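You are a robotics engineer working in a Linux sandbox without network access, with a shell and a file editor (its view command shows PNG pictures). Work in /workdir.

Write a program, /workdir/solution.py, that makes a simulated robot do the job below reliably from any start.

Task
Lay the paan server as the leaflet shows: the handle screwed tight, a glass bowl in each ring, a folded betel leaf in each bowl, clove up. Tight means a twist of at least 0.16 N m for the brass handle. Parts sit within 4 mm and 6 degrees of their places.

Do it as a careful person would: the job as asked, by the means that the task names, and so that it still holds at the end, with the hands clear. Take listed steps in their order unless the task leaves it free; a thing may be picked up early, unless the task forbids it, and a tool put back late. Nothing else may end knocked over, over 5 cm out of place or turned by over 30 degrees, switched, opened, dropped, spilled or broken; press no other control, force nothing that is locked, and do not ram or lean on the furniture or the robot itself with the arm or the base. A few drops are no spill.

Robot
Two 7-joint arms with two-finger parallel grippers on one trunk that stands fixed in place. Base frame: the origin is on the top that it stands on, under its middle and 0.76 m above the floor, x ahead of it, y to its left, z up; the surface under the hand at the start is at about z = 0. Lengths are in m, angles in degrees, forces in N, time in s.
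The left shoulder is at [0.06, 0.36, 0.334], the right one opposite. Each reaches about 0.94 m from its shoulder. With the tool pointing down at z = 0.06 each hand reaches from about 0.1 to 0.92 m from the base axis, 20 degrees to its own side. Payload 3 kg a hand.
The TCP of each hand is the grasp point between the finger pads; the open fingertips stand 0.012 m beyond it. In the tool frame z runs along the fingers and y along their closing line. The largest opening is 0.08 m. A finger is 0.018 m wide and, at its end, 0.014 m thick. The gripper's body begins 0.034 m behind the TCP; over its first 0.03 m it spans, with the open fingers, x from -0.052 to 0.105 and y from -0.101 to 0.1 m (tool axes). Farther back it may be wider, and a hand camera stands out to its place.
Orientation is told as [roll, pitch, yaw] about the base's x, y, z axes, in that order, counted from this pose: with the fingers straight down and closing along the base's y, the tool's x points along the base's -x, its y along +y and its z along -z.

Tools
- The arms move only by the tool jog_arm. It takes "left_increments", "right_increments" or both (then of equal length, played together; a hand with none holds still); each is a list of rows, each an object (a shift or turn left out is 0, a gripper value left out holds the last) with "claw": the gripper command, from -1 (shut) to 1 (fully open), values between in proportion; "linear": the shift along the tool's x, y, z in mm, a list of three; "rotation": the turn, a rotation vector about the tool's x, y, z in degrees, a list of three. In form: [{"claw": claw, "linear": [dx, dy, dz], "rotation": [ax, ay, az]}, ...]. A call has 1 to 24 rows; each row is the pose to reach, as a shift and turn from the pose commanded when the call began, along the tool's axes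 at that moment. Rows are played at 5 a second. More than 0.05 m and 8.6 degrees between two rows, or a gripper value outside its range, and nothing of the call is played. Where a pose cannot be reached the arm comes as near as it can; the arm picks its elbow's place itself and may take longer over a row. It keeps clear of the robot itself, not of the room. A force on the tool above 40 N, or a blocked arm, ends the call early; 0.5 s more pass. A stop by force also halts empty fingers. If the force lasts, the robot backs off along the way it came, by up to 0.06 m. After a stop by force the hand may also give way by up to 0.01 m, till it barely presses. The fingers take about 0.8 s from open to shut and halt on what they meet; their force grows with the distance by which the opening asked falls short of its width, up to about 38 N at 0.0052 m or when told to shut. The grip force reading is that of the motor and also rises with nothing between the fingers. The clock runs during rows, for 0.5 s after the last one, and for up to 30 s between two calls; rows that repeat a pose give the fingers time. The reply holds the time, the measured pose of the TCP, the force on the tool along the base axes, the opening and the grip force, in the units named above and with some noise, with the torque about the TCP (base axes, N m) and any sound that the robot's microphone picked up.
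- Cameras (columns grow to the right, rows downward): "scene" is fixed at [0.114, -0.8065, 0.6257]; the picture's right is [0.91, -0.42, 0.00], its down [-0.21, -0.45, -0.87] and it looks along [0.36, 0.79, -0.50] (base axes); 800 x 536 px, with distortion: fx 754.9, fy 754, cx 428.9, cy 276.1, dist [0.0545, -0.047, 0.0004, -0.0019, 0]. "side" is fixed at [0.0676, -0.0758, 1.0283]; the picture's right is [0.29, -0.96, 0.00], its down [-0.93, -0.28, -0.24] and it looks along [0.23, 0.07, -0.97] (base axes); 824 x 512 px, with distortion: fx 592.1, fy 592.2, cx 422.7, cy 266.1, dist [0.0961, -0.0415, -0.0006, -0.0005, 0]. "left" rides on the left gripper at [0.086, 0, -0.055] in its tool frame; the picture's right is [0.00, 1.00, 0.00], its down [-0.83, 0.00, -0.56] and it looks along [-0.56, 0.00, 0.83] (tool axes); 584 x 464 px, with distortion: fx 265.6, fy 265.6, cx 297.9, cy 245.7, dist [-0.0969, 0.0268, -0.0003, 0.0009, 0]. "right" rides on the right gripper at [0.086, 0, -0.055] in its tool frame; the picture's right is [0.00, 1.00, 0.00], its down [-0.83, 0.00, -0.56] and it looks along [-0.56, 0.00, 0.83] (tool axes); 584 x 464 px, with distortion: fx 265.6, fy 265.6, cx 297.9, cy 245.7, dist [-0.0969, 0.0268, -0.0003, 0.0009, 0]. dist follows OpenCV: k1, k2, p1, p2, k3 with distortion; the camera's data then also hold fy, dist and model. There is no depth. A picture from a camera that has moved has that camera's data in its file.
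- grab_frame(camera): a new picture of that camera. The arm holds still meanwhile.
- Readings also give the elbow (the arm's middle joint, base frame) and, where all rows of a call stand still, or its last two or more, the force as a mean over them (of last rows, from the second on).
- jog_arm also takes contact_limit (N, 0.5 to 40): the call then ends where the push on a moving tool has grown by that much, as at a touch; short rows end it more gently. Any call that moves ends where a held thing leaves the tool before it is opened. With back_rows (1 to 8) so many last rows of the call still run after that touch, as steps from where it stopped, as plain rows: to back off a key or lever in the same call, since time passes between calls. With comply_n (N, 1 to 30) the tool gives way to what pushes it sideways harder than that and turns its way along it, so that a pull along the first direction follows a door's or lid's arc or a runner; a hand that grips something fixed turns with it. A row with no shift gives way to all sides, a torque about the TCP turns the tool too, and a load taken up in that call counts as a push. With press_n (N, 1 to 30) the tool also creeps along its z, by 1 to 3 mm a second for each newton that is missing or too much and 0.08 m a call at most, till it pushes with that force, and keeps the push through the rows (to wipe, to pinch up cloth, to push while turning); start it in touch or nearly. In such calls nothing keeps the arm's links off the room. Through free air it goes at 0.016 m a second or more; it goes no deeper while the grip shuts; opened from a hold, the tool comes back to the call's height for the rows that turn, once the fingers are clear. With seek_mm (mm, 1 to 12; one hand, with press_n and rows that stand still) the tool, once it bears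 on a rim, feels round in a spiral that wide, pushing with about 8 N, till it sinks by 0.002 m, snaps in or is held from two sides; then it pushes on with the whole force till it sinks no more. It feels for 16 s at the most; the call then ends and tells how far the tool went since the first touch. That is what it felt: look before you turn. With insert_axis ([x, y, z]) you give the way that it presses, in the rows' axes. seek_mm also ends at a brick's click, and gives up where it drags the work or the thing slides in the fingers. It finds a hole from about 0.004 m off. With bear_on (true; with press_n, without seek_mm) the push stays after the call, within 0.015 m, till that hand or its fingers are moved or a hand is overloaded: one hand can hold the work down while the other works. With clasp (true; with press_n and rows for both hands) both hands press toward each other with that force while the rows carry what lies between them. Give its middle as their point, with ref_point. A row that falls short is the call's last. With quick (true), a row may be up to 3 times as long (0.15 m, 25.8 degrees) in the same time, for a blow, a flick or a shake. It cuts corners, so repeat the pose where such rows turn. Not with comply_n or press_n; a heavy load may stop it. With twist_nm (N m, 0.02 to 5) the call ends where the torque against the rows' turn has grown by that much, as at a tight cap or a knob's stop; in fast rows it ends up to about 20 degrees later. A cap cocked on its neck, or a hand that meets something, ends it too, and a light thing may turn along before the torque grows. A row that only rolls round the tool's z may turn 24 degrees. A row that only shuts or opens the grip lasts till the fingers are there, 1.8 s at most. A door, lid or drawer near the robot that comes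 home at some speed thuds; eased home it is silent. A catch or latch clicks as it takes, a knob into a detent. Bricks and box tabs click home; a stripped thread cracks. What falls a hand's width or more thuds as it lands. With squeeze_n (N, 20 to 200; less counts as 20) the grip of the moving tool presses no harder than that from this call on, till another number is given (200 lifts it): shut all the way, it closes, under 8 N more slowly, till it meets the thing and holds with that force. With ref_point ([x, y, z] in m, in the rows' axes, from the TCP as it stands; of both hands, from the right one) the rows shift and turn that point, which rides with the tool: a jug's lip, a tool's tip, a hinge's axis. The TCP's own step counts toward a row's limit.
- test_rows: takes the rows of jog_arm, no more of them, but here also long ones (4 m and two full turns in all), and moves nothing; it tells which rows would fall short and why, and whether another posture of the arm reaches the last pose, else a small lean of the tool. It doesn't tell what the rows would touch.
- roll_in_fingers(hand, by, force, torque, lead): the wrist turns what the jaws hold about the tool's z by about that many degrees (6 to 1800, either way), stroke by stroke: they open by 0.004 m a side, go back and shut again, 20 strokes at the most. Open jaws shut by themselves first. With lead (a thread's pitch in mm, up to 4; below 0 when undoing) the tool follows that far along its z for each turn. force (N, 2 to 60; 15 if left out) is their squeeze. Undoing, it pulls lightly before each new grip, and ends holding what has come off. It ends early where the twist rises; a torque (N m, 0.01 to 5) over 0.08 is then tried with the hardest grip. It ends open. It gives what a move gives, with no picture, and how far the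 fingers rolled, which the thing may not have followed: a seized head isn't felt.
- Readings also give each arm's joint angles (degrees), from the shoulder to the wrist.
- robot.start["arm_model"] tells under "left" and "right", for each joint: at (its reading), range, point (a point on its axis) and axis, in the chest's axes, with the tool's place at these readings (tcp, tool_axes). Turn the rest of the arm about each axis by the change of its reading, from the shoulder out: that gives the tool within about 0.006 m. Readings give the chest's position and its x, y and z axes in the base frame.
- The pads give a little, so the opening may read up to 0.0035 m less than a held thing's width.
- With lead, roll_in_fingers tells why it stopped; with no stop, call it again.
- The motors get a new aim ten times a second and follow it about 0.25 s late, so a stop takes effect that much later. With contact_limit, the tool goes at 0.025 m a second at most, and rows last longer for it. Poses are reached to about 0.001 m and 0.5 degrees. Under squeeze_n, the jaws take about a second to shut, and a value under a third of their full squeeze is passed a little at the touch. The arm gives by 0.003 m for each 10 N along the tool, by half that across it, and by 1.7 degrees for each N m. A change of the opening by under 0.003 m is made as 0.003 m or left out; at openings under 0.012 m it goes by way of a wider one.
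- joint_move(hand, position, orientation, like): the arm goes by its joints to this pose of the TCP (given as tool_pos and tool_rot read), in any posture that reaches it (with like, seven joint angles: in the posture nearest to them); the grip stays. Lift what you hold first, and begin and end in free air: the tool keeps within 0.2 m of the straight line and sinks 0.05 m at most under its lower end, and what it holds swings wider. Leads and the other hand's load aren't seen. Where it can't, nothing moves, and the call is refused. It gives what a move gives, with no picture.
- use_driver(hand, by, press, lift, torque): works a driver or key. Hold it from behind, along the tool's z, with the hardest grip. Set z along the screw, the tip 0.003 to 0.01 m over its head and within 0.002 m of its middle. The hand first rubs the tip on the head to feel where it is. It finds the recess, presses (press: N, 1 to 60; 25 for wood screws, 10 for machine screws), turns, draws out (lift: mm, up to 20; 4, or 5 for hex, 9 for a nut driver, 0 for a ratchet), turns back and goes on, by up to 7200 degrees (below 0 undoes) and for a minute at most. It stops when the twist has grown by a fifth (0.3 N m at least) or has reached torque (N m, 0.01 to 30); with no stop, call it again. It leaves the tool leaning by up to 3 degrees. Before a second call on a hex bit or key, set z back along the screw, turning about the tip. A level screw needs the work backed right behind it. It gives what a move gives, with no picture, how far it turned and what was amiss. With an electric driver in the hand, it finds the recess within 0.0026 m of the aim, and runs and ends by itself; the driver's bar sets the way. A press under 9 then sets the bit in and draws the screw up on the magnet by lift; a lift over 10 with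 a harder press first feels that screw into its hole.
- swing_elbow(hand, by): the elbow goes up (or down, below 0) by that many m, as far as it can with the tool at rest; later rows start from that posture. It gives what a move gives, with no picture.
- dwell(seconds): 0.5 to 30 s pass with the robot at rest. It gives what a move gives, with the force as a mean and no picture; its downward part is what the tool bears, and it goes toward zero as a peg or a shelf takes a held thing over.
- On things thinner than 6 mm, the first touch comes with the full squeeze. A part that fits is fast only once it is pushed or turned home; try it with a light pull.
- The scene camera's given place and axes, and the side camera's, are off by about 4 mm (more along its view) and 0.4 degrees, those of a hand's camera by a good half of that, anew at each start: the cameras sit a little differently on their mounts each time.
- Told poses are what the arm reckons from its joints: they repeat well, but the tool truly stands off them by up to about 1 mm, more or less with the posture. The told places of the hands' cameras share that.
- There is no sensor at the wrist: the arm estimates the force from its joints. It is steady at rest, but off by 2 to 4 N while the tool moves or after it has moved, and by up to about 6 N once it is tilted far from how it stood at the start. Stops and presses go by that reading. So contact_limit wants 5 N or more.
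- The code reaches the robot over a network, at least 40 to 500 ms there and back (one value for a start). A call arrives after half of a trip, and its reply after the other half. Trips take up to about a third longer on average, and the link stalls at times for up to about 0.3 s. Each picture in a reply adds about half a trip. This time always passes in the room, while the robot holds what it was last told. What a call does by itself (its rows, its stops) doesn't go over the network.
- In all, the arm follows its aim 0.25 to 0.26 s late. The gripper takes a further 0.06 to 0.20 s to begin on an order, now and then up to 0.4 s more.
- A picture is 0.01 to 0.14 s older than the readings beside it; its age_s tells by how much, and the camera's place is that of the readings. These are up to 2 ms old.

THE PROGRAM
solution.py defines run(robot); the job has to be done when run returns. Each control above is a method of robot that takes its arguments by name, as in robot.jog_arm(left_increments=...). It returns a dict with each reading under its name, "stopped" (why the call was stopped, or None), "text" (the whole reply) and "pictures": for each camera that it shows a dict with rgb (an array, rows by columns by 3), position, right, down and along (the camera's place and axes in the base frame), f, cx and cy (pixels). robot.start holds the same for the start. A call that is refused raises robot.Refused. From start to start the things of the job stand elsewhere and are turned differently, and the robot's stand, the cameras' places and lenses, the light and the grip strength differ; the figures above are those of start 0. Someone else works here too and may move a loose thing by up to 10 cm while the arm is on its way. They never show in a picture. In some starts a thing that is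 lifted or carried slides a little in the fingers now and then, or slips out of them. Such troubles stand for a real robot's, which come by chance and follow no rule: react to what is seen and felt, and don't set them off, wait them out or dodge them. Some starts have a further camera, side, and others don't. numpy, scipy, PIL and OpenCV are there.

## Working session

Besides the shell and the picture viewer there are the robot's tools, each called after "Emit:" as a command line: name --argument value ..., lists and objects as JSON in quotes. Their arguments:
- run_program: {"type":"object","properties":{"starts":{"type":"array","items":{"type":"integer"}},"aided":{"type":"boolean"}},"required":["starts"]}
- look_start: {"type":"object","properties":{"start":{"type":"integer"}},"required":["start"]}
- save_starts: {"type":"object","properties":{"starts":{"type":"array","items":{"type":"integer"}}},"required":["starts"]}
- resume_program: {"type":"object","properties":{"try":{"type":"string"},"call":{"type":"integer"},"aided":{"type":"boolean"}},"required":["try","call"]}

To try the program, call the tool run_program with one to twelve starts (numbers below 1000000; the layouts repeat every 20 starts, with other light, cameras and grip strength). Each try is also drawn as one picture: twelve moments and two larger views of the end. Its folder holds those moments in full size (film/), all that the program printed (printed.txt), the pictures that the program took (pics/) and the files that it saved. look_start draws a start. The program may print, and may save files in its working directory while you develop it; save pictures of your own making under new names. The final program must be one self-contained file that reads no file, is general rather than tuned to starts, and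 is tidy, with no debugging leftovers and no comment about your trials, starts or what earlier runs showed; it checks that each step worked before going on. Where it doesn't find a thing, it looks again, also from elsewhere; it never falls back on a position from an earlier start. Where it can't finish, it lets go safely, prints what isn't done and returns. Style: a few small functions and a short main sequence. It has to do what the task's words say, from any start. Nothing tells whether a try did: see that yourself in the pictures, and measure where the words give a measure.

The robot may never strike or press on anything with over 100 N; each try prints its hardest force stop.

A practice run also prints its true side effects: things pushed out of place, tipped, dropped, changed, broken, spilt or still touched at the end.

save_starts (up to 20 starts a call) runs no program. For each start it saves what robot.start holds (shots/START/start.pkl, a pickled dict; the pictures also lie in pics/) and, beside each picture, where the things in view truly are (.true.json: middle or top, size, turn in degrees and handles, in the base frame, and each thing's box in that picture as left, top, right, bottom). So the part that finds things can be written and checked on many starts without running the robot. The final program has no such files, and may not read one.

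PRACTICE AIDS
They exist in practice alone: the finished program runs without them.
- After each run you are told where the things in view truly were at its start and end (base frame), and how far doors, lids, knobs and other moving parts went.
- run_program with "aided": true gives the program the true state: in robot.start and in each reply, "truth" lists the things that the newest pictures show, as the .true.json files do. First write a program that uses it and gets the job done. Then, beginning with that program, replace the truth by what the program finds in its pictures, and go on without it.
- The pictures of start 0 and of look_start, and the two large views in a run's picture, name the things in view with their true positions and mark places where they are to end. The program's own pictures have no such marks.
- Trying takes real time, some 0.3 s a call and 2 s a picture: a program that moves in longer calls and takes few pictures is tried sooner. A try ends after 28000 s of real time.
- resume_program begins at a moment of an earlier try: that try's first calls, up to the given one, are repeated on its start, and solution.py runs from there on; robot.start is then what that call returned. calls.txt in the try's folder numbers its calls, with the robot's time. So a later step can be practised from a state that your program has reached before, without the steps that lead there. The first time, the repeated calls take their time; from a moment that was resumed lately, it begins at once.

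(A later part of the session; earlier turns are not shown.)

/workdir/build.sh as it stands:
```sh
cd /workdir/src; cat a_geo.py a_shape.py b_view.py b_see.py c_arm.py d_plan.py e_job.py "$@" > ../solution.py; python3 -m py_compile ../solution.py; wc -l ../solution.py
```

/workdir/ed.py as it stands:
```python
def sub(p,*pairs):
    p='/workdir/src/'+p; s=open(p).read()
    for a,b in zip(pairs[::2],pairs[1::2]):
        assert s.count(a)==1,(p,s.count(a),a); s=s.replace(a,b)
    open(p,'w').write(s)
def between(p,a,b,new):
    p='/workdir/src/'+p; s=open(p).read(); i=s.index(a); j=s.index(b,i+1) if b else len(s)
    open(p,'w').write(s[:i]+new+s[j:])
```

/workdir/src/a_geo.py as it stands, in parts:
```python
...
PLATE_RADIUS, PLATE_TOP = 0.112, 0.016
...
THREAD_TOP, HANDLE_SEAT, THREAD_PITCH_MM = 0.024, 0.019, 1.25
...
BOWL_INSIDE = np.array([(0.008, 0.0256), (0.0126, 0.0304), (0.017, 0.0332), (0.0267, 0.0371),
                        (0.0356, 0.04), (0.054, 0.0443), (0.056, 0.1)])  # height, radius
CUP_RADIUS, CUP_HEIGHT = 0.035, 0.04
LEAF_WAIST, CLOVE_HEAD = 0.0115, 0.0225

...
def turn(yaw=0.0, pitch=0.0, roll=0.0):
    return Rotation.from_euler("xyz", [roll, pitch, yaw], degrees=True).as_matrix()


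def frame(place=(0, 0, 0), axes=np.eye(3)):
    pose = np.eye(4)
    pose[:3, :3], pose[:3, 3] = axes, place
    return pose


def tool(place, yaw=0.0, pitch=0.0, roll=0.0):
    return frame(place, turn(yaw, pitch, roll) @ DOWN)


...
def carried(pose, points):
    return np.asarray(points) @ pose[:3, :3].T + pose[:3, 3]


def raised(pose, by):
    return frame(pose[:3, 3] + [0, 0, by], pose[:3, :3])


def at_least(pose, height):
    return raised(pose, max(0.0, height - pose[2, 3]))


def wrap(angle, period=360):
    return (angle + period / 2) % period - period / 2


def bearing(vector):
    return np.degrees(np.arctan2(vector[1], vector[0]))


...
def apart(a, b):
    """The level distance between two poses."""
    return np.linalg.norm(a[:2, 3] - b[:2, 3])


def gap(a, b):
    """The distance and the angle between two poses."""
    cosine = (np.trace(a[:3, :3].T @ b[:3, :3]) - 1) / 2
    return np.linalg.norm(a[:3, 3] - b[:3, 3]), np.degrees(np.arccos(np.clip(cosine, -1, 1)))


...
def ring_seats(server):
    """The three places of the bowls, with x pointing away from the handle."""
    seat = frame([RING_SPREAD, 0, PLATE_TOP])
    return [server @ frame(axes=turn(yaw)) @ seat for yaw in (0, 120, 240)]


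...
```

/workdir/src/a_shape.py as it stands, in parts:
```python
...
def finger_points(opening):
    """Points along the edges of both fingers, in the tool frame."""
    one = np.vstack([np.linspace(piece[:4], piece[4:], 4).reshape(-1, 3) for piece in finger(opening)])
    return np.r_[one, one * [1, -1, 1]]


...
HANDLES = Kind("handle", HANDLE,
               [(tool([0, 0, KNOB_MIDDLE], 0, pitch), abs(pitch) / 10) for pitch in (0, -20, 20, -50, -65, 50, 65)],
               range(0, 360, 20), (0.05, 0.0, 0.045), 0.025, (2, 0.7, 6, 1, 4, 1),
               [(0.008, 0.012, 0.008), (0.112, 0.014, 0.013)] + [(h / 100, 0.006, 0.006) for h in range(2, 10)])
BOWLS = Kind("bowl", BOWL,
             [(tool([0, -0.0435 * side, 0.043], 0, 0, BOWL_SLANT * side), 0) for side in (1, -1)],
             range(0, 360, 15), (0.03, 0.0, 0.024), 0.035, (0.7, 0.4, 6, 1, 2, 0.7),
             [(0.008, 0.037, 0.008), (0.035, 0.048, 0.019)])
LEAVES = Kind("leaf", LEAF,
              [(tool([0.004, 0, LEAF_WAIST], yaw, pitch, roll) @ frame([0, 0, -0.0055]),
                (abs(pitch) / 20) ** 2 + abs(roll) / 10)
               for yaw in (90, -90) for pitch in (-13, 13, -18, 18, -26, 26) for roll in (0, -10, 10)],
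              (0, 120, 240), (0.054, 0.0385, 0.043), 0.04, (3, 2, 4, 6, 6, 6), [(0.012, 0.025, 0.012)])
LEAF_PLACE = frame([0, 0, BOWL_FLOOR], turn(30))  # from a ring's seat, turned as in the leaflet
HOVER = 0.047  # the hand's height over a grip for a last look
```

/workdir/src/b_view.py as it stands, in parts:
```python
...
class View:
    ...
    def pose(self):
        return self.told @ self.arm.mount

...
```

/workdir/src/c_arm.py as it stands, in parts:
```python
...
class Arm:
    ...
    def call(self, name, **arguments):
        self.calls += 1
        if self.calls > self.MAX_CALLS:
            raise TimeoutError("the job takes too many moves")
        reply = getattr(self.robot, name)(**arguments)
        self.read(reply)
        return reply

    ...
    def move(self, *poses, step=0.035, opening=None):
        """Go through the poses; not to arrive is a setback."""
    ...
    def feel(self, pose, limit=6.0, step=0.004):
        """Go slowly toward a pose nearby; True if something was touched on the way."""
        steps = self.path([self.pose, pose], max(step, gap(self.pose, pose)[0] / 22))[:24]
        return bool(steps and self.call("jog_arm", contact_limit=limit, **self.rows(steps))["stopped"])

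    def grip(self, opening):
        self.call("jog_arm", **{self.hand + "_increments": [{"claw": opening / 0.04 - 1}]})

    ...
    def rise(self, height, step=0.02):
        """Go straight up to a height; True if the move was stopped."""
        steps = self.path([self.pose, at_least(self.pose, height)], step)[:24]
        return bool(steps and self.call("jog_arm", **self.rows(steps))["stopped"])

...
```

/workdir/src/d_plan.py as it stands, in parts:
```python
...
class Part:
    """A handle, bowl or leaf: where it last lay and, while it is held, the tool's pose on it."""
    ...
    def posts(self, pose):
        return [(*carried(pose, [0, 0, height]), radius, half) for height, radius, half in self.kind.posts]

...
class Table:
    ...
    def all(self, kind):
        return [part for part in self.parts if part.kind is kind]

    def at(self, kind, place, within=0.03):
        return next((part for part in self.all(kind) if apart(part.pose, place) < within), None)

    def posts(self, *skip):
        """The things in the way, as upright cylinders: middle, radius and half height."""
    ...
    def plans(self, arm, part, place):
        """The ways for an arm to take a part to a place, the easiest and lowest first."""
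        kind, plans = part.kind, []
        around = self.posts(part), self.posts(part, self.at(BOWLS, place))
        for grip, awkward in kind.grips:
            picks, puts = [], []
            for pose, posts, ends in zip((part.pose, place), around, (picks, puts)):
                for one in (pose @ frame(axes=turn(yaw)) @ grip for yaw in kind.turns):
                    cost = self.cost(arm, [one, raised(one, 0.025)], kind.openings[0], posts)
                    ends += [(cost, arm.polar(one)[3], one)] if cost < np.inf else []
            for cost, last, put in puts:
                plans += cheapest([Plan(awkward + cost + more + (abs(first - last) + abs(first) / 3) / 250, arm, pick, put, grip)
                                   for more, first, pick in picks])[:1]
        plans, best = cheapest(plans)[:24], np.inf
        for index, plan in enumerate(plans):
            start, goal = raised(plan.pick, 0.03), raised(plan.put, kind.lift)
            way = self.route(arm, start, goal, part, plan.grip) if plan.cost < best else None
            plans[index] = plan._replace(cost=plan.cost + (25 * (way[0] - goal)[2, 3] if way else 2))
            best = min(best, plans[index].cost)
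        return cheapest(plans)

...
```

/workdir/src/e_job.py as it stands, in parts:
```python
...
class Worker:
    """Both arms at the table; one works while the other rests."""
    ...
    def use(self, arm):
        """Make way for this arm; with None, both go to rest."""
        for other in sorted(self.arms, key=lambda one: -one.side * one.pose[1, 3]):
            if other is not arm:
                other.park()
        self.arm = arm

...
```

View /workdir/v/a.png

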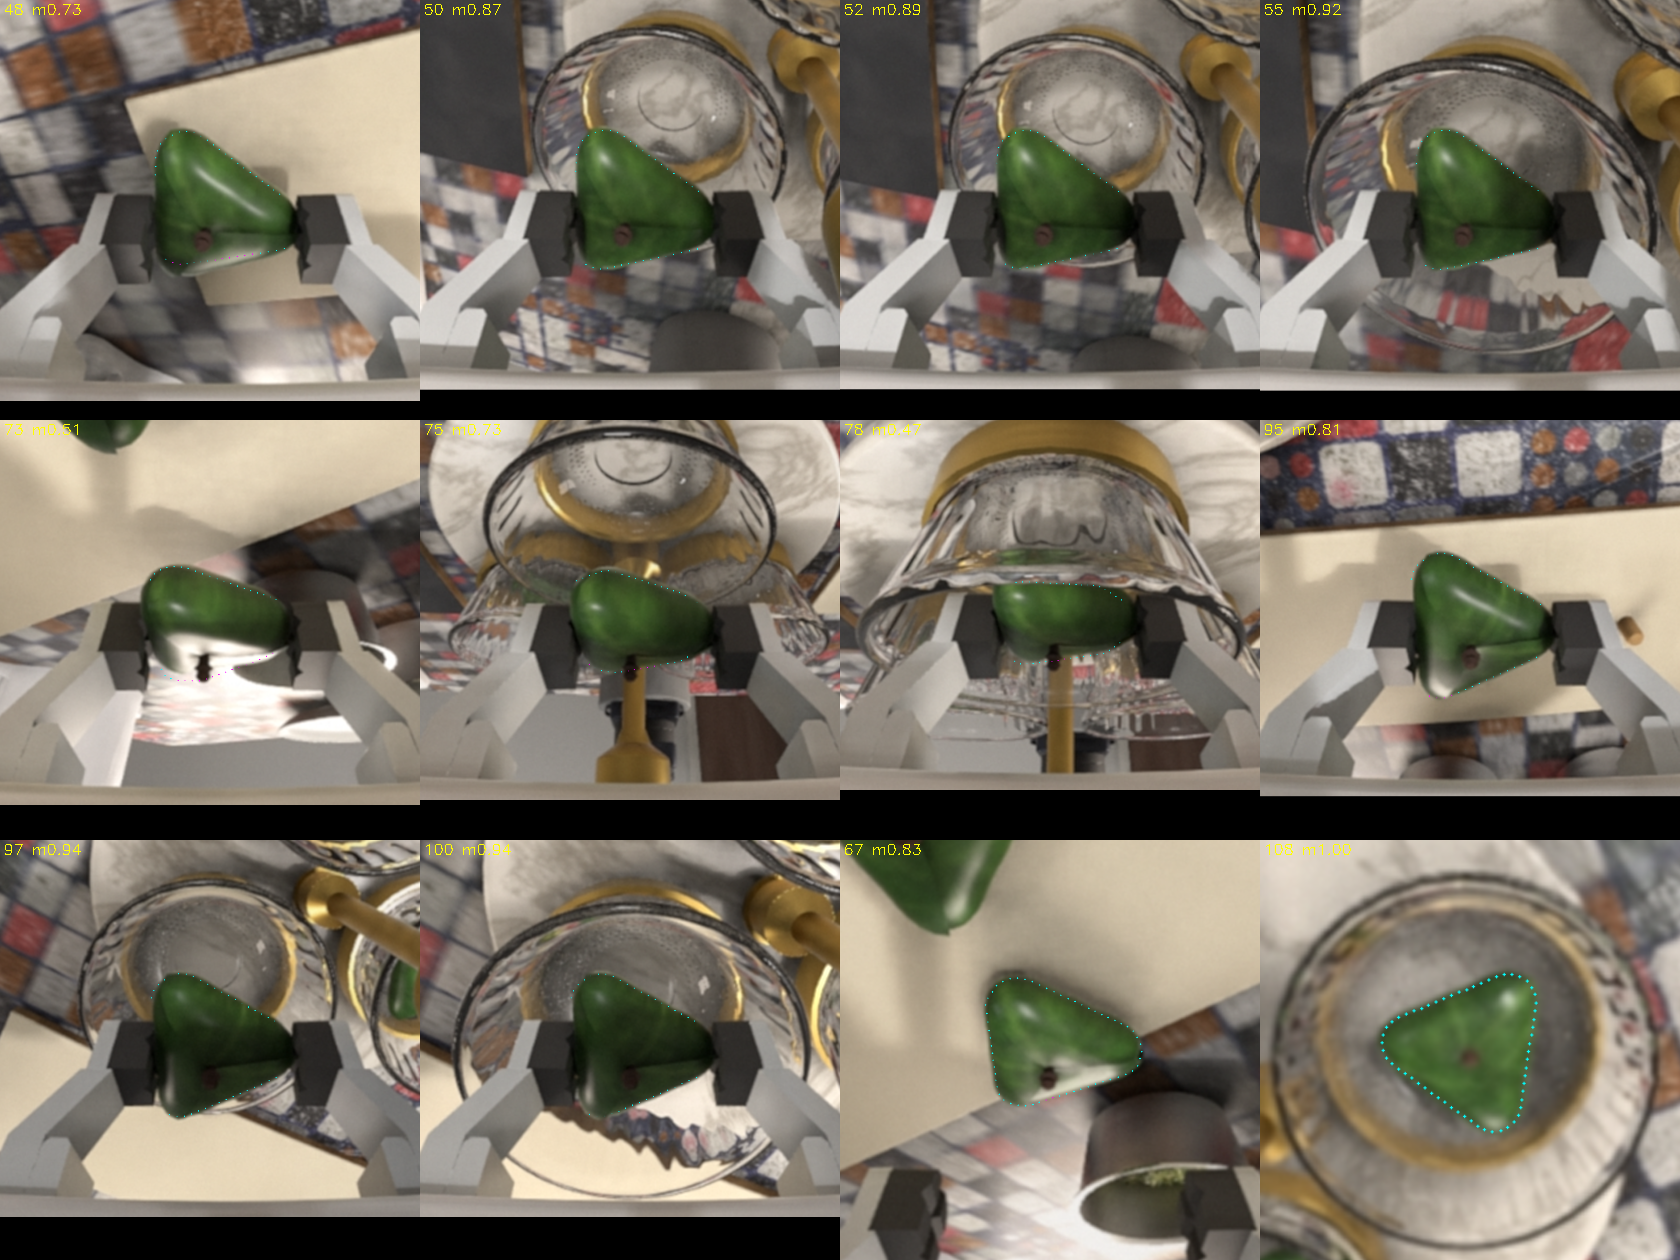

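```bash
cd /workdir; cat lib0.py | head -60; cat ex6.py; for r in 005 006 007 008; do echo == $r; cut -c1-170 runs/${r}_start0/printed.txt | head -48; done
```

```text
import numpy as np, cv2, pickle
from scipy.spatial.transform import Rotation as Rot
DOWN = np.diag([-1.0, 1.0, -1.0])
def rz(a): return Rot.from_euler('z', a, degrees=True).as_matrix()
def orient(yaw=0, pitch=0, roll=0):
    return Rot.from_euler('xyz', [roll, pitch, yaw], degrees=True).as_matrix() @ DOWN
class Arm:
    def __init__(s, robot, hand):
        s.robot, s.hand = robot, hand
        s.note(robot.start)
    def note(s, r):
        h = s.hand
        s.reply = r
        s.p = np.array(r[h+'_tool_pos'], float)
        s.R = Rot.from_euler('xyz', r[h+'_tool_rot'], degrees=True).as_matrix() @ DOWN
        s.width = r[h+'_grip_width']; s.force = np.array(r[h+'_force']); s.torque=np.array(r[h+'_torque'])
        s.q = r[h+'_joint angles']
        return r
    def show(s, tag=''):
        r=s.reply;h=s.hand
        print(tag, 't',r['clock'], h[0], r[h+'_tool_pos'], r[h+'_tool_rot'], 'F',r[h+'_force'],'w',r[h+'_grip_width'],r[h+'_grasp_force'],(r['stopped'] or '')[:60], {k:v for k,v in r.items() if not k.startswith(('left','right','chest','stopped')) and k not in('text','pictures','clock','truth','arm_model')} or '')
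    def jog(s, rows, **kw):
        s.n=getattr(s,'n',0)+1
        if s.n>150: raise SystemExit('call budget')
        return s.note(s.robot.jog_arm(**{s.hand+'_increments': rows}, **kw))
    def move(s, p, R=None, step=0.035, turn=8.0, claw=None, **kw):
        p=np.array(p,float)
        R = s.R if R is None else R
        for _ in range(4):
            d = s.R.T @ (p - s.p); w = Rot.from_matrix(s.R.T @ R).as_rotvec(degrees=True)
            n = max(1, int(np.ceil(max(np.linalg.norm(d)/step, np.linalg.norm(w)/turn))))
            rows = [{'linear': (d*1000*k/n).tolist(), 'rotation': (w*k/n).tolist()} for k in range(1, min(n,24)+1)]
            if claw is not None:
                for r in rows: r['claw']=claw
            r = s.jog(rows, **kw)
            if n <= 24 or r['stopped']: return r
    def grip(s, width, n=1, **kw):
        return s.jog([{'claw': float(np.clip(width/0.04-1,-1,1))}]*n, **kw)
    def look(s):
        r = s.robot.grab_frame(camera=s.hand)
        s.last=r
        return r['pictures'][s.hand]
def things(r,name): return [t for t in r['truth'] if t['name']==name]
def run(robot):
    L,R=Arm(robot,'left'),Arm(robot,'right')
    for t in (0.05,0.05,0.1,0.1,0.16,0.16,0.22,0.22,0.28,0.28,0.34,0.45):
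        r=R.note(robot.roll_in_fingers(hand='right',by=600 if t<0.2 else 90,torque=t,lead=1.25,force=20));L.look()
        print(t,r['clock'],r['stopped'],r['fingers rolled'],r['strokes'],things(L.last,'paan server')[0]['yaw'],things(L.last,'brass handle')[0]['yaw'],things(L.last,'brass handle')[0]['foot_top_z'],[l for l in R.reply['text'].split('\n') if not l.startswith(('left','right','chest','clock','fingers r','strokes'))])
== 005
['stopped', 'text', 'clock', 'chest position', 'chest axes', 'taken', 'truth', 'pictures', 'arm_model']
 t 203.0 l [0.3666, 0.0045, 0.19] [0.1, -0.2, -135.0] F [-0.2, -0.2, -0.6] w 0.0 26.8  
probe t 210.7 l [0.366, 0.0044, 0.0353] [0.0, -0.2, -135.0] F [0.7, -0.9, 0.0] w 0.0 27.2 stopped in row 20 (left hand): the force on the tool changed 
probe t 218.1 l [0.3663, 0.0054, 0.036] [-0.3, 0.1, -134.9] F [-1.3, -1.0, 0.7] w 0.0201 0.4 stopped in row 19 (left hand): the force on the tool changed 
probe t 225.1 l [0.3663, 0.0039, 0.0406] [-0.2, 0.1, -135.0] F [-0.1, -1.1, 0.1] w 0.0301 0.2 stopped in row 17 (left hand): the force on the tool changed 
probe t 231.5 l [0.3669, 0.0042, 0.045] [0.2, 0.3, -135.1] F [-1.2, -0.8, -0.4] w 0.0357 0.1 stopped in row 15 (left hand): the force on the tool changed 
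probe t 237.9 l [0.3661, 0.005, 0.0499] [0.1, 0.1, -135.0] F [-0.6, -0.4, 0.0] w 0.04 0.1 stopped in row 12 (left hand): the force on the tool changed 
probe t 243.6 l [0.367, 0.0042, 0.0547] [-0.3, 0.0, -135.1] F [-1.7, 0.1, -0.6] w 0.044 0.1 stopped in row 10 (left hand): the force on the tool changed 
probe t 248.1 l [0.3668, 0.0051, 0.0636] [0.2, 0.1, -135.0] F [-1.2, -0.3, -3.3] w 0.0496 0.0 stopped in row 6 (left hand): the force on the tool changed  
probe t 252.7 l [0.3663, 0.005, 0.0636] [0.1, -0.1, -135.1] F [-1.6, -0.1, 0.3] w 0.0524 0.1 stopped in row 6 (left hand): the force on the tool changed  
    [([0.237, 0.2, 0.035], -90.0, 0), ([0.355, 0.2, 0.035], -50.0, 0), ([0.366, 0.005, 0.059], -10.0, 1)]
 t 262.9 r [0.345, -0.2093, 0.0235] [-0.1, -0.1, 29.8] F [1.7, -1.8, -0.3] w 0.0601 0.1  
leaf t 265.5 r [0.3451, -0.2092, 0.0239] [0.3, 0.2, 29.9] F [1.4, -2.2, 0.0] w 0.0295 14.5  
    [([0.273, -0.147, 0.02], 110.0, 0), ([0.344, -0.209, 0.02], 120.0, 1), ([0.456, -0.121, 0.015], 156.0, 27)]
leaf t 267.1 r [0.3438, -0.2089, 0.0597] [-0.1, -0.2, 29.9] F [1.9, -0.6, -3.3] w 0.0248 17.1  
    [([0.273, -0.147, 0.02], 110.0, 0), ([0.343, -0.209, 0.056], 120.0, 1), ([0.456, -0.121, 0.015], 156.0, 27)]
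    [([0.273, -0.147, 0.02], 110.0, 0), ([0.343, -0.209, 0.02], 120.0, 0), ([0.456, -0.121, 0.015], 156.0, 27)]
clove touch t 278.8 r [0.3457, -0.2125, 0.0445] [0.2, 0.2, 30.0] F [1.6, 0.7, 2.4] w 0.0 29.1 stopped in row 14 (right hand): the force on the tool change 
    [([0.273, -0.147, 0.02], 110.0, 0), ([0.343, -0.209, 0.02], 121.0, 0), ([0.456, -0.121, 0.015], 156.0, 27)]
== 006
 t 207.5 r [0.2726, -0.1462, 0.0249] [0.1, -0.1, 20.0] F [1.6, -0.8, -0.2] w 0.0561 0.0  
w 0.048 t 208.9 r [0.2732, -0.1464, 0.025] [0.4, 0.2, 20.0] F [0.3, -0.4, 0.0] w 0.048 0.1  
w 0.0445 t 210.2 r [0.2732, -0.1464, 0.025] [0.4, 0.2, 20.0] F [0.3, -0.5, 0.0] w 0.044 0.1  
w 0.041 t 211.4 r [0.2732, -0.1464, 0.025] [0.4, 0.2, 20.0] F [0.2, -0.3, 0.3] w 0.0391 1.3  
w 0.0375 t 212.5 r [0.2732, -0.1464, 0.0251] [0.4, 0.2, 20.0] F [0.1, -0.6, 0.4] w 0.0369 3.0 stopped in row 3 (right hand): the held thing left the tool; 
leaf t 214.0 r [0.2734, -0.1473, 0.0598] [0.1, -0.2, 19.9] F [0.8, -0.5, -2.4] w 0.0369 2.7  
    [([0.272, -0.147, 0.055], 110.0, 0), ([0.344, -0.209, 0.02], 120.0, 0), ([0.456, -0.121, 0.015], 156.0, 27)]
 t 221.4 r [0.3769, 0.0047, 0.1904] [0.2, -0.1, 179.9] F [3.5, -1.1, 0.5] w 0.0369 3.4  
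 t 222.8 r [0.3761, 0.0054, 0.0843] [-0.1, 0.0, -179.9] F [1.1, -1.4, 0.1] w 0.0369 2.8  
    [([0.377, 0.006, 0.08], -90.0, 0), ([0.344, -0.209, 0.02], 120.0, 0), ([0.456, -0.121, 0.015], 156.0, 27)]
 t 225.6 r [0.3736, 0.0049, 0.0576] [-0.1, 0.0, -179.9] F [2.6, -0.7, 0.9] w 0.0369 3.3  
    [([0.374, 0.005, 0.053], -90.0, 0), ([0.344, -0.209, 0.02], 120.0, 0), ([0.456, -0.121, 0.015], 156.0, 27)]
 t 227.2 r [0.3736, 0.0049, 0.0577] [-0.2, 0.0, -179.9] F [2.7, -0.9, 1.2] w 0.0428 0.2  
    [([0.371, 0.005, 0.034], -93.0, 4), ([0.344, -0.209, 0.02], 120.0, 0), ([0.456, -0.121, 0.015], 156.0, 27)]
    [([0.371, 0.005, 0.034], -93.0, 3), ([0.344, -0.209, 0.02], 120.0, 0), ([0.456, -0.121, 0.015], 156.0, 27)]
    [([0.237, 0.2, 0.035], -90.0, 0), ([0.355, 0.2, 0.035], -50.0, 0), ([0.368, 0.005, 0.043], -9.0, 0)]
at t 237.8 r [0.3461, -0.2124, 0.0394] [-0.1, 0.0, 29.7] F [1.6, -2.0, -0.3] w 0.0121 0.1  
pinch t 239.4 r [0.346, -0.2125, 0.0394] [-0.1, 0.1, 29.7] F [1.5, -2.1, -0.1] w 0.0037 6.7  
    [([0.371, 0.005, 0.034], -93.0, 3), ([0.344, -0.209, 0.02], 120.0, 0), ([0.456, -0.121, 0.015], 156.0, 27)]
 t 241.4 r [0.3454, -0.2126, 0.0598] [0.3, -0.3, 30.2] F [3.1, -1.4, 0.4] w 0.0037 6.5  
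    [([0.371, 0.005, 0.034], -93.0, 3), ([0.343, -0.209, 0.041], 121.0, 0), ([0.456, -0.121, 0.015], 156.0, 27)]
 t 243.8 r [0.3467, -0.2127, 0.06] [0.2, 0.3, 89.5] F [-0.3, -0.4, -0.8] w 0.0037 6.9  
    [([0.371, 0.005, 0.034], -93.0, 3), ([0.342, -0.213, 0.041], -180.0, 0), ([0.456, -0.121, 0.015], 156.0, 27)]
    [([0.371, 0.005, 0.034], -93.0, 3), ([0.341, -0.213, 0.02], -179.0, 0), ([0.456, -0.121, 0.015], 156.0, 27)]
== 007
 t 163.9 r [0.3054, 0.0049, 0.131] [0.2, 0.2, 60.1] F [0.1, 0.1, 1.2] w 0.0273 38.0  
0 58.5 [-0.05, -0.02, 0.2] None -84.0 -90.0 []
1 56.4 [-0.05, -0.07, 0.26] None -86.0 -90.0 []
2 54.5 [0.11, 0.03, 0.27] None -88.0 -90.0 []
3 52.5 [0.01, 0.12, 0.36] None -90.0 -90.0 []
4 50.7 [0.26, 0.14, 0.41] None -90.0 -90.0 []
5 48.4 [0.23, 0.16, 0.17] None -90.0 -90.0 []
6 46.7 [0.15, 0.15, 0.28] None -90.0 -90.0 []
7 44.8 [0.3, 0.28, 0.41] None -90.0 -90.0 []
8 42.7 [0.27, 0.04, 0.54] None -90.0 -90.0 []
9 41.0 [0.16, 0.17, 0.59] None -90.0 -90.0 []
10 38.8 [0.24, 0.27, 0.48] None -90.0 -90.0 []
11 36.4 [0.21, 0.3, 0.43] None -90.0 -90.0 []
12 34.5 [0.22, 0.31, 0.4] None -90.0 -90.0 []
13 32.4 [0.04, 0.24, 0.44] None -90.0 -90.0 []
 t 185.2 r [0.3055, 0.0051, 0.131] [-0.1, -0.1, 31.9] F [2.0, -1.2, 0.4] w 0.0502 0.1  
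[0.06, 0.26, 0.07]
    [([0.305, 0.005, 0.082], -90.0, 0)]
    [([0.305, 0.005, 0.016], -90.0, 0)]
{'stopped': None, 'text': 'right hand would fall short: row 2 (row 2: the arm would meet the other arm; short by 0.877 m and 0.0 degrees; no clear posture reaches the las
{'stopped': None, 'text': 'right hand would fall short: row 1, 2 (row 1: the arm would meet the other arm; short by 0.0 m and 109.0 degrees; another posture of the arm re
{'stopped': None, 'text': 'every row is in reach', 'every row is in reach': ''}
0.0055 0.0065 0.1
0.005 0.005 0.7
0.0045 0.0047 2.0
0.0045 0.004 34.7
0.004 0.0025 32.9
0.004 0.0043 4.3
0.004 0.0043 1.1
0.0037 0.004 4.7
0.0037 0.004 4.1
0.039 0.0378 2.0 stopped in row 3 (right hand): the held thing left the tool; the commanded pose is now the measured one
0.0418 0.0
0.038 0.0375 2.2 stopped in row 3 (right hand): the held thing left the tool; the commanded pose is now the measured one
0.0425 0.0
0.037 0.035 4.1 stopped in row 2 (right hand): the held thing left the tool; the commanded pose is now the measured one
0.0418 0.1
0.037 0.0363 2.2 stopped in row 2 (right hand): the held thing left the tool; the commanded pose is now the measured one
0.0425 0.0
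0.036 0.0344 6.1 stopped in row 2 (right hand): the held thing left the tool; the commanded pose is now the measured one
0.0422 0.0
0.036 0.035 4.9 stopped in row 2 (right hand): the held thing left the tool; the commanded pose is now the measured one
0.0418 0.1
== 008
0.05 176.9 None 422.0 9 -90.0 -12.0 [0.019, 0.144] []
0.05 192.5 the twist at the wrist rose to the torque asked for 42.0 2 -90.0 -66.0 [0.019, 0.144] ['stopped: the twist at the wrist rose to the torque asked for']
0.1 205.2 the twist at the wrist rose to the torque asked for 2.0 2 -90.0 -74.0 [0.019, 0.144] ['stopped: the twist at the wrist rose to the torque asked for']
0.1 217.1 the twist at the wrist rose to the torque asked for 0.0 2 -90.0 -76.0 [0.019, 0.144] ['stopped: the twist at the wrist rose to the torque asked for']
0.16 229.3 the twist at the wrist rose to the torque asked for 2.0 2 -90.0 -77.0 [0.019, 0.144] ['stopped: the twist at the wrist rose to the torque asked for']
0.16 241.2 the twist at the wrist rose to the torque asked for 0.0 2 -90.0 -78.0 [0.019, 0.144] ['stopped: the twist at the wrist rose to the torque asked for']
0.22 253.9 the twist at the wrist rose to the torque asked for 2.0 2 -90.0 -81.0 [0.019, 0.144] ['stopped: the twist at the wrist rose to the torque asked for']
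0.22 266.5 the twist at the wrist rose to the torque asked for 2.0 2 -90.0 -84.0 [0.019, 0.144] ['stopped: the twist at the wrist rose to the torque asked for']
0.28 279.3 the twist at the wrist rose to the torque asked for 2.0 2 -90.0 -90.0 [0.019, 0.144] ['stopped: the twist at the wrist rose to the torque asked for']
0.28 291.4 the twist at the wrist rose to the torque asked for 1.0 2 -90.0 -90.0 [0.019, 0.144] ['stopped: the twist at the wrist rose to the torque asked for']
0.34 304.9 the twist at the wrist rose to the torque asked for 17.0 2 -90.0 -90.0 [0.019, 0.144] ['stopped: the twist at the wrist rose to the torque asked for']
0.45 322.2 None 90.0 2 -90.0 -90.0 [0.019, 0.144] []
```

```bash
cd /workdir; tail -n 3 runs/013_start22/calls.txt; python3 - <<'E'
from ed import *
sub('a_geo.py','LEAF_WAIST, CLOVE_HEAD = 0.0115, 0.0225','LEAF_WAIST, LEAF_TOP, CLOVE_HEAD = 0.0115, 0.019, 0.0225')
sub('a_shape.py','LEAF_PLACE =','''CLOVES = LEAVES._replace(grips=[(tool([0, 0, LEAF_TOP + 0.012], yaw, pitch), abs(pitch) / 5)
                                for yaw in range(0, 120, 10) for pitch in (0, 12, -12)],
                         openings=(0.014, 0.005, 0.014), lift=0.03)
LEAF_PLACE =''')
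sub('d_plan.py','around = self.posts(part), self.posts(part, self.at(BOWLS, place))','around = [self.posts(part, self.at(BOWLS, end)) for end in (part.pose, place)]')
E
cat > src/x1.py <<'E'

def run(robot):
    np.set_printoptions(suppress=True,precision=1)
    w=Worker(robot); arm=w.arms[0]; w.use(arm); T=w.table; arm.MAX_CALLS=800
    T.server=frame([0.255,0.005,0]); T.stand=0.499; seats=ring_seats(T.server)
    T.parts=[Part(HANDLES,raised(T.server,HANDLE_SEAT))]+[Part(BOWLS,s) for s in seats]
    def truth(near,name='folded betel leaf'):
        global TR
        if name[0]=='f': TR=robot.grab_frame(camera='left')['truth']
        t=min([t for t in TR if t['name']==name],key=lambda t:np.linalg.norm(np.array(t['centre'][:2])-near[:2,3]))
        return frame(t['centre'],turn(t['yaw']))@frame([-0.004*(name[0]=='f'),0,-0.0115]),t['tilt']
    def side(P,yaw,pitch,depth):
        return min([P@frame(axes=turn(k))@tool([0.004,0,LEAF_WAIST],yaw,pitch)@frame([0,0,-depth]) for k in (0,120,240)],key=lambda Q:gap(Q,want)[1])
    seat=seats[0]; place=seat@LEAF_PLACE; bowl=T.parts[1]
    pin=tool([0.318,0.005,0.1],-135)
    arm.move(at_least(pin,0.2),pin,opening=0.014)
    P,tl=truth(seat)
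    V={'A':(0.001,0,0.0055,0.043),'B':(-0.001,0,0.0055,0.043),'C':(0,0.002,0.008,0.042),'D':(0,0.001,0.008,0.047)}
    for i in range(28):
        v='ABCD'[i%4]; inter,off,depth,op=V[v]
        pick=tool([*P[:2,3],0.022+LEAF_TOP+0.012],-135)
        arm.move(raised(pick,0.02),pick,step=0.012,opening=0.014)
        log=[]
        for ask in (0.005,0.005,0.0046,0.0046,0.0042):
            arm.grip(ask); a=(ask,arm.opening,arm.squeeze); arm.call('dwell',seconds=0.5); log.append(a+(arm.opening,arm.squeeze))
            if arm.squeeze>1: break
            arm.grip(0.012)
        out=tool([0.33,-0.17,0.009+LEAF_TOP+0.012],-135)
        for _ in range(3):
            if not arm.rise(0.115,0.015): break
        try: arm.move(at_least(out,0.115),out,step=0.03)
        except Setback as e: print(e)
        arm.grip(0.054); arm.rise(0.07)
        Q,t2=truth(out)
        print(i,'pinch',log,'moved err',(Q-out)[:2,3]*1000,'dyaw',round(wrap(bearing(Q[:,0])-bearing(P[:,0]))),t2)
        if apart(Q,out)>0.04:
            if apart(Q,seat)>0.02: break
            P=Q; arm.move(at_least(arm.pose,0.115),at_least(pin,0.115),opening=0.014); continue
        best=None
        for yaw in (90,-90):
            want=tool([0,0,0],180,-13); put=side(place,yaw,-13,depth)
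            if gap(put,want)[1]<5: break
        pick=side(Q,yaw,-13,depth)
        arm.move(raised(pick,0.03),pick,step=0.015); arm.grip(0.0385); g=(arm.opening,arm.squeeze)
        for _ in range(3):
            if not arm.rise(0.1,0.015): break
        put=frame(put[:3,3]-off*(put-place)[:3,3]*[0,1,0]/0.004,put[:3,:3])
        f=carried(put,finger_points(op)); r=np.linalg.norm(f[:,:2]-bowl.pose[:2,3],axis=1)
        h=next(h for h in np.arange(0,0.06,0.0005) if np.all(r<np.interp(f[:,2]+h-PLATE_TOP,*BOWL_INSIDE.T)+inter))
        for _ in range(3):
            try: arm.move(at_least(put,0.1),step=0.03); break
            except Setback as e: print(e)
        st=arm.feel(raised(put,h),8); g2=(arm.opening,arm.squeeze)
        H,t3=truth(seat); arm.grip(op); o=arm.opening
        arm.move(at_least(arm.pose,0.1),raised(pin,0.02)); P,t4=truth(seat); B,tb=truth(seat,'glass serving bowl'); bowl.pose=B
        print('   drop',v,g,g2,o,st,'h %.1f'%(h*1000),'held',(H-place)[:3,3]*1000,t3,'land',(P-place)[:2,3]*1000,'yaw',round(wrap(bearing(P[:,0])-30,120)),'tilt',t4,'bowl',(B-seat)[:2,3]*1000,tb)
        if t4>30: break
    arm.rise(0.2)
E
sed -i 's/arm.move(at_least(arm.pose,0.1),raised(pin,0.02))/arm.move(at_least(arm.pose,0.125),raised(pin,0.025))/' src/x1.py; sh build.sh x1.py
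```

```text
267 622.5 s jog_arm
268 623.8 s jog_arm
269 629.3 s joint_move
1105 ../solution.py
```

Emit:
resume_program --try "runs/013_start22" --call 269 --aided true

```text
start 22: the program crashed; ended at 958 s after 186 calls; force stops 1, the hardest at 68 N; side effects: server handle is still touched; picture: runs/014_start22/film.png
truly, at the start (base frame, m): paan server middle [0.255, 0.005, 0.016], turned -90.0 degrees; glass serving bowl middle [0.187, 0.2, 0.035], turned -90.0 degrees; folded betel leaf middle [0.179, -0.161, 0.02], turned 101.0 degrees; glass serving bowl middle [0.305, 0.2, 0.035], turned -50.0 degrees; folded betel leaf middle [0.335, -0.215, 0.02], turned 84.0 degrees; glass serving bowl middle [0.423, 0.2, 0.035], turned -10.0 degrees; folded betel leaf middle [0.359, -0.153, 0.02], turned -4.0 degrees; brass handle middle [0.42, -0.188, 0.071], turned -90.0 degrees; lid middle [0.55, -0.43, 0.093], turned -102.0 degrees; leaflet middle [0.595, -0.021, 0.133], turned -91.0 degrees; lid middle [0.51, -0.6, 0.059], turned -12.0 degrees; honey jar middle [0.55, -0.43, 0.048], turned -102.0 degrees; food box middle [0.51, -0.6, 0.03], turned -12.0 degrees; steel cup of cardamom pods middle [0.365, -0.385, 0.02], turned -90.0 degrees; steel cup of rock sugar middle [0.42, -0.305, 0.02], turned -90.0 degrees; side plate middle [0.26, -0.585, 0.01], turned -90.0 degrees
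truly, at the end (base frame, m): paan server middle [0.254, 0.004, 0.016], turned -91.0 degrees; glass serving bowl middle [0.223, -0.052, 0.043], turned 103.0 degrees; folded betel leaf middle [0.227, 0.061, 0.033], turned 31.0 degrees; glass serving bowl middle [0.317, 0.002, 0.043], turned -49.0 degrees; folded betel leaf middle [0.333, -0.181, 0.02], turned 32.0 degrees; glass serving bowl middle [0.222, 0.058, 0.043], turned 7.0 degrees; folded betel leaf middle [0.226, -0.05, 0.033], turned 35.0 degrees; brass handle middle [0.254, 0.004, 0.082], turned -51.0 degrees; leaf board middle [0.305, -0.188, 0.01], turned -90.0 degrees; bowl board middle [0.305, 0.2, 0.004], turned -90.0 degrees; leaflet middle [0.595, -0.021, 0.133], turned -91.0 degrees; steel cup of fennel seeds middle [0.33, -0.3, 0.02], turned -90.0 degrees; steel cup of rock sugar middle [0.42, -0.305, 0.02], turned -90.0 degrees; lid middle [0.51, -0.6, 0.059], turned -12.0 degrees; side plate middle [0.26, -0.585, 0.01], turned -90.0 degrees; food box middle [0.51, -0.6, 0.03], turned -12.0 degrees
0388, 1.0) (0.0388, 0.6) 0.0425 False h 24.5 held [-0.5  0.  25.5] 1 land [2.5 1. ] yaw 0 tilt 1 bowl [ 0. -2.] 0
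2 pinch [(0.005, 0.0051, 0.2, 0.0051, 0.6), (0.005, 0.0048, 1.6, 0.0048, 1.1)] moved err [-1.5  0. ] dyaw 0 0
   drop C (0.0384, 1.1) (0.0384, 1.1) 0.0418 False h 14.5 held [-0.5  3.  14.5] 0 land [-0.5  2. ] yaw 0 tilt 0 bowl [ 0. -2.] 0
3 pinch [(0.005, 0.0051, 0.2, 0.0051, 0.6), (0.005, 0.0048, 1.9, 0.0048, 2.1)] moved err [-0.4  0.9] dyaw 1 0
   drop D (0.0371, 1.7) (0.0371, 1.5) 0.0469 False h 22.0 held [-0.4 -0.1 22.5] 1 land [-0.6 -0.8] yaw -3 tilt 0 bowl [ 1. -3.] 0
4 pinch [(0.005, 0.0048, 2.0, 0.0048, 2.0)] moved err [0.5 0.1] dyaw 1 0
   drop A (0.0384, 1.2) (0.0384, 0.7) 0.0418 False h 17.0 held [ 0.5  0.  18.5] 0 land [1.3 2. ] yaw 18 tilt 3 bowl [ 3. -3.] 4
5 pinch [(0.005, 0.0048, 0.7, 0.0048, 1.2)] moved err [ 0.4 -0.1] dyaw 2 0
   drop B (0.0371, 1.6) (0.0371, 1.7) 0.0428 False h 22.0 held [ 0.5  1.  22.5] 0 land [-0.5  1.1] yaw -1 tilt 1 bowl [ 3. -3.] 3
6 pinch [(0.005, 0.0048, 2.8, 0.0048, 2.4)] moved err [ 0.5 -1. ] dyaw 1 0
   drop C (0.0371, 1.8) (0.0371, 1.4) 0.0422 False h 14.5 held [-0.5  2.  15.5] 0 land [-0.5  2. ] yaw 0 tilt 0 bowl [ 1. -2.] 0
7 pinch [(0.005, 0.0048, 1.8, 0.0048, 1.6)] moved err [ 0.5 -1. ] dyaw 0 0
   drop D (0.0388, 1.4) (0.0388, 0.2) 0.0462 False h 21.5 held [ 0.5  1.  21.5] 0 land [0.5 0. ] yaw 0 tilt 0 bowl [ 1. -3.] 0
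8 pinch [(0.005, 0.0051, 0.2, 0.0051, 0.2), (0.005, 0.0048, 1.7, 0.0048, 1.0), (0.0046, 0.0054, 0.0, 0.0054, 0.2), (0.0046, 0.0051, 0.2, 0.0051, 0.5), (0.0042, 0.0048, 2.3, 0.0048, 1.7)] moved err [ 0.6 -0.2] dyaw 3 0
   drop A (0.0384, 2.0) (0.0384, 0.1) 0.0425 False h 17.0 held [-94.3 -56.3  -0.5] 0 land [-94.3 -56.3] yaw 5 tilt 0 bowl [ 1. -2.] 0
Traceback (most recent call last):
  File "solution.py", line 1069, in run
    arm.move(raised(pick,0.02),pick,step=0.012,opening=0.014)
    ~~~~~~~~^^^^^^^^^^^^^^^^^^^^^^^^^^^^^^^^^^^^^^^^^^^^^^^^^
  File "solution.py", line 604, in move
    raise Setback(f"the {self.hand} hand did not get there ({stopped})")
<run_path>.Setback: the left hand did not get there (stopped in row 6 (left hand): the force on the tool passed its limit at 68 N (the readings are from after the stop); the commanded pose is now the measured one)
```

```bash
cd /workdir; cut -c1-220 runs/014_start22/printed.txt | head -70
```

```text
0 pinch [(0.005, 0.0058, 0.0, 0.0058, 0.0), (0.005, 0.0054, 0.0, 0.0054, 0.1), (0.0046, 0.0037, 37.3, 0.0044, 2.4)] moved err [ 0.6 -0.1] dyaw 1 0
   drop A (0.034, 19.9) (0.0388, 0.5) 0.0425 False h 24.0 held [ 0.5  0.  21.5] 0 land [0.5 0. ] yaw 0 tilt 0 bowl [ 0. -2.] 0
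1 pinch [(0.005, 0.0051, 0.3, 0.0051, 0.3), (0.005, 0.0048, 1.8, 0.0048, 1.6)] moved err [0.6 0.9] dyaw 1 0
   drop B (0.0388, 1.0) (0.0388, 0.6) 0.0425 False h 24.5 held [-0.5  0.  25.5] 1 land [2.5 1. ] yaw 0 tilt 1 bowl [ 0. -2.] 0
2 pinch [(0.005, 0.0051, 0.2, 0.0051, 0.6), (0.005, 0.0048, 1.6, 0.0048, 1.1)] moved err [-1.5  0. ] dyaw 0 0
   drop C (0.0384, 1.1) (0.0384, 1.1) 0.0418 False h 14.5 held [-0.5  3.  14.5] 0 land [-0.5  2. ] yaw 0 tilt 0 bowl [ 0. -2.] 0
3 pinch [(0.005, 0.0051, 0.2, 0.0051, 0.6), (0.005, 0.0048, 1.9, 0.0048, 2.1)] moved err [-0.4  0.9] dyaw 1 0
   drop D (0.0371, 1.7) (0.0371, 1.5) 0.0469 False h 22.0 held [-0.4 -0.1 22.5] 1 land [-0.6 -0.8] yaw -3 tilt 0 bowl [ 1. -3.] 0
4 pinch [(0.005, 0.0048, 2.0, 0.0048, 2.0)] moved err [0.5 0.1] dyaw 1 0
   drop A (0.0384, 1.2) (0.0384, 0.7) 0.0418 False h 17.0 held [ 0.5  0.  18.5] 0 land [1.3 2. ] yaw 18 tilt 3 bowl [ 3. -3.] 4
5 pinch [(0.005, 0.0048, 0.7, 0.0048, 1.2)] moved err [ 0.4 -0.1] dyaw 2 0
   drop B (0.0371, 1.6) (0.0371, 1.7) 0.0428 False h 22.0 held [ 0.5  1.  22.5] 0 land [-0.5  1.1] yaw -1 tilt 1 bowl [ 3. -3.] 3
6 pinch [(0.005, 0.0048, 2.8, 0.0048, 2.4)] moved err [ 0.5 -1. ] dyaw 1 0
   drop C (0.0371, 1.8) (0.0371, 1.4) 0.0422 False h 14.5 held [-0.5  2.  15.5] 0 land [-0.5  2. ] yaw 0 tilt 0 bowl [ 1. -2.] 0
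7 pinch [(0.005, 0.0048, 1.8, 0.0048, 1.6)] moved err [ 0.5 -1. ] dyaw 0 0
   drop D (0.0388, 1.4) (0.0388, 0.2) 0.0462 False h 21.5 held [ 0.5  1.  21.5] 0 land [0.5 0. ] yaw 0 tilt 0 bowl [ 1. -3.] 0
8 pinch [(0.005, 0.0051, 0.2, 0.0051, 0.2), (0.005, 0.0048, 1.7, 0.0048, 1.0), (0.0046, 0.0054, 0.0, 0.0054, 0.2), (0.0046, 0.0051, 0.2, 0.0051, 0.5), (0.0042, 0.0048, 2.3, 0.0048, 1.7)] moved err [ 0.6 -0.2] dyaw 3 0
   drop A (0.0384, 2.0) (0.0384, 0.1) 0.0425 False h 17.0 held [-94.3 -56.3  -0.5] 0 land [-94.3 -56.3] yaw 5 tilt 0 bowl [ 1. -2.] 0
Traceback (most recent call last):
  File "solution.py", line 1069, in run
    arm.move(raised(pick,0.02),pick,step=0.012,opening=0.014)
    ~~~~~~~~^^^^^^^^^^^^^^^^^^^^^^^^^^^^^^^^^^^^^^^^^^^^^^^^^
  File "solution.py", line 604, in move
    raise Setback(f"the {self.hand} hand did not get there ({stopped})")
<run_path>.Setback: the left hand did not get there (stopped in row 6 (left hand): the force on the tool passed its limit at 68 N (the readings are from after the stop); the commanded pose is now the measured one)
```

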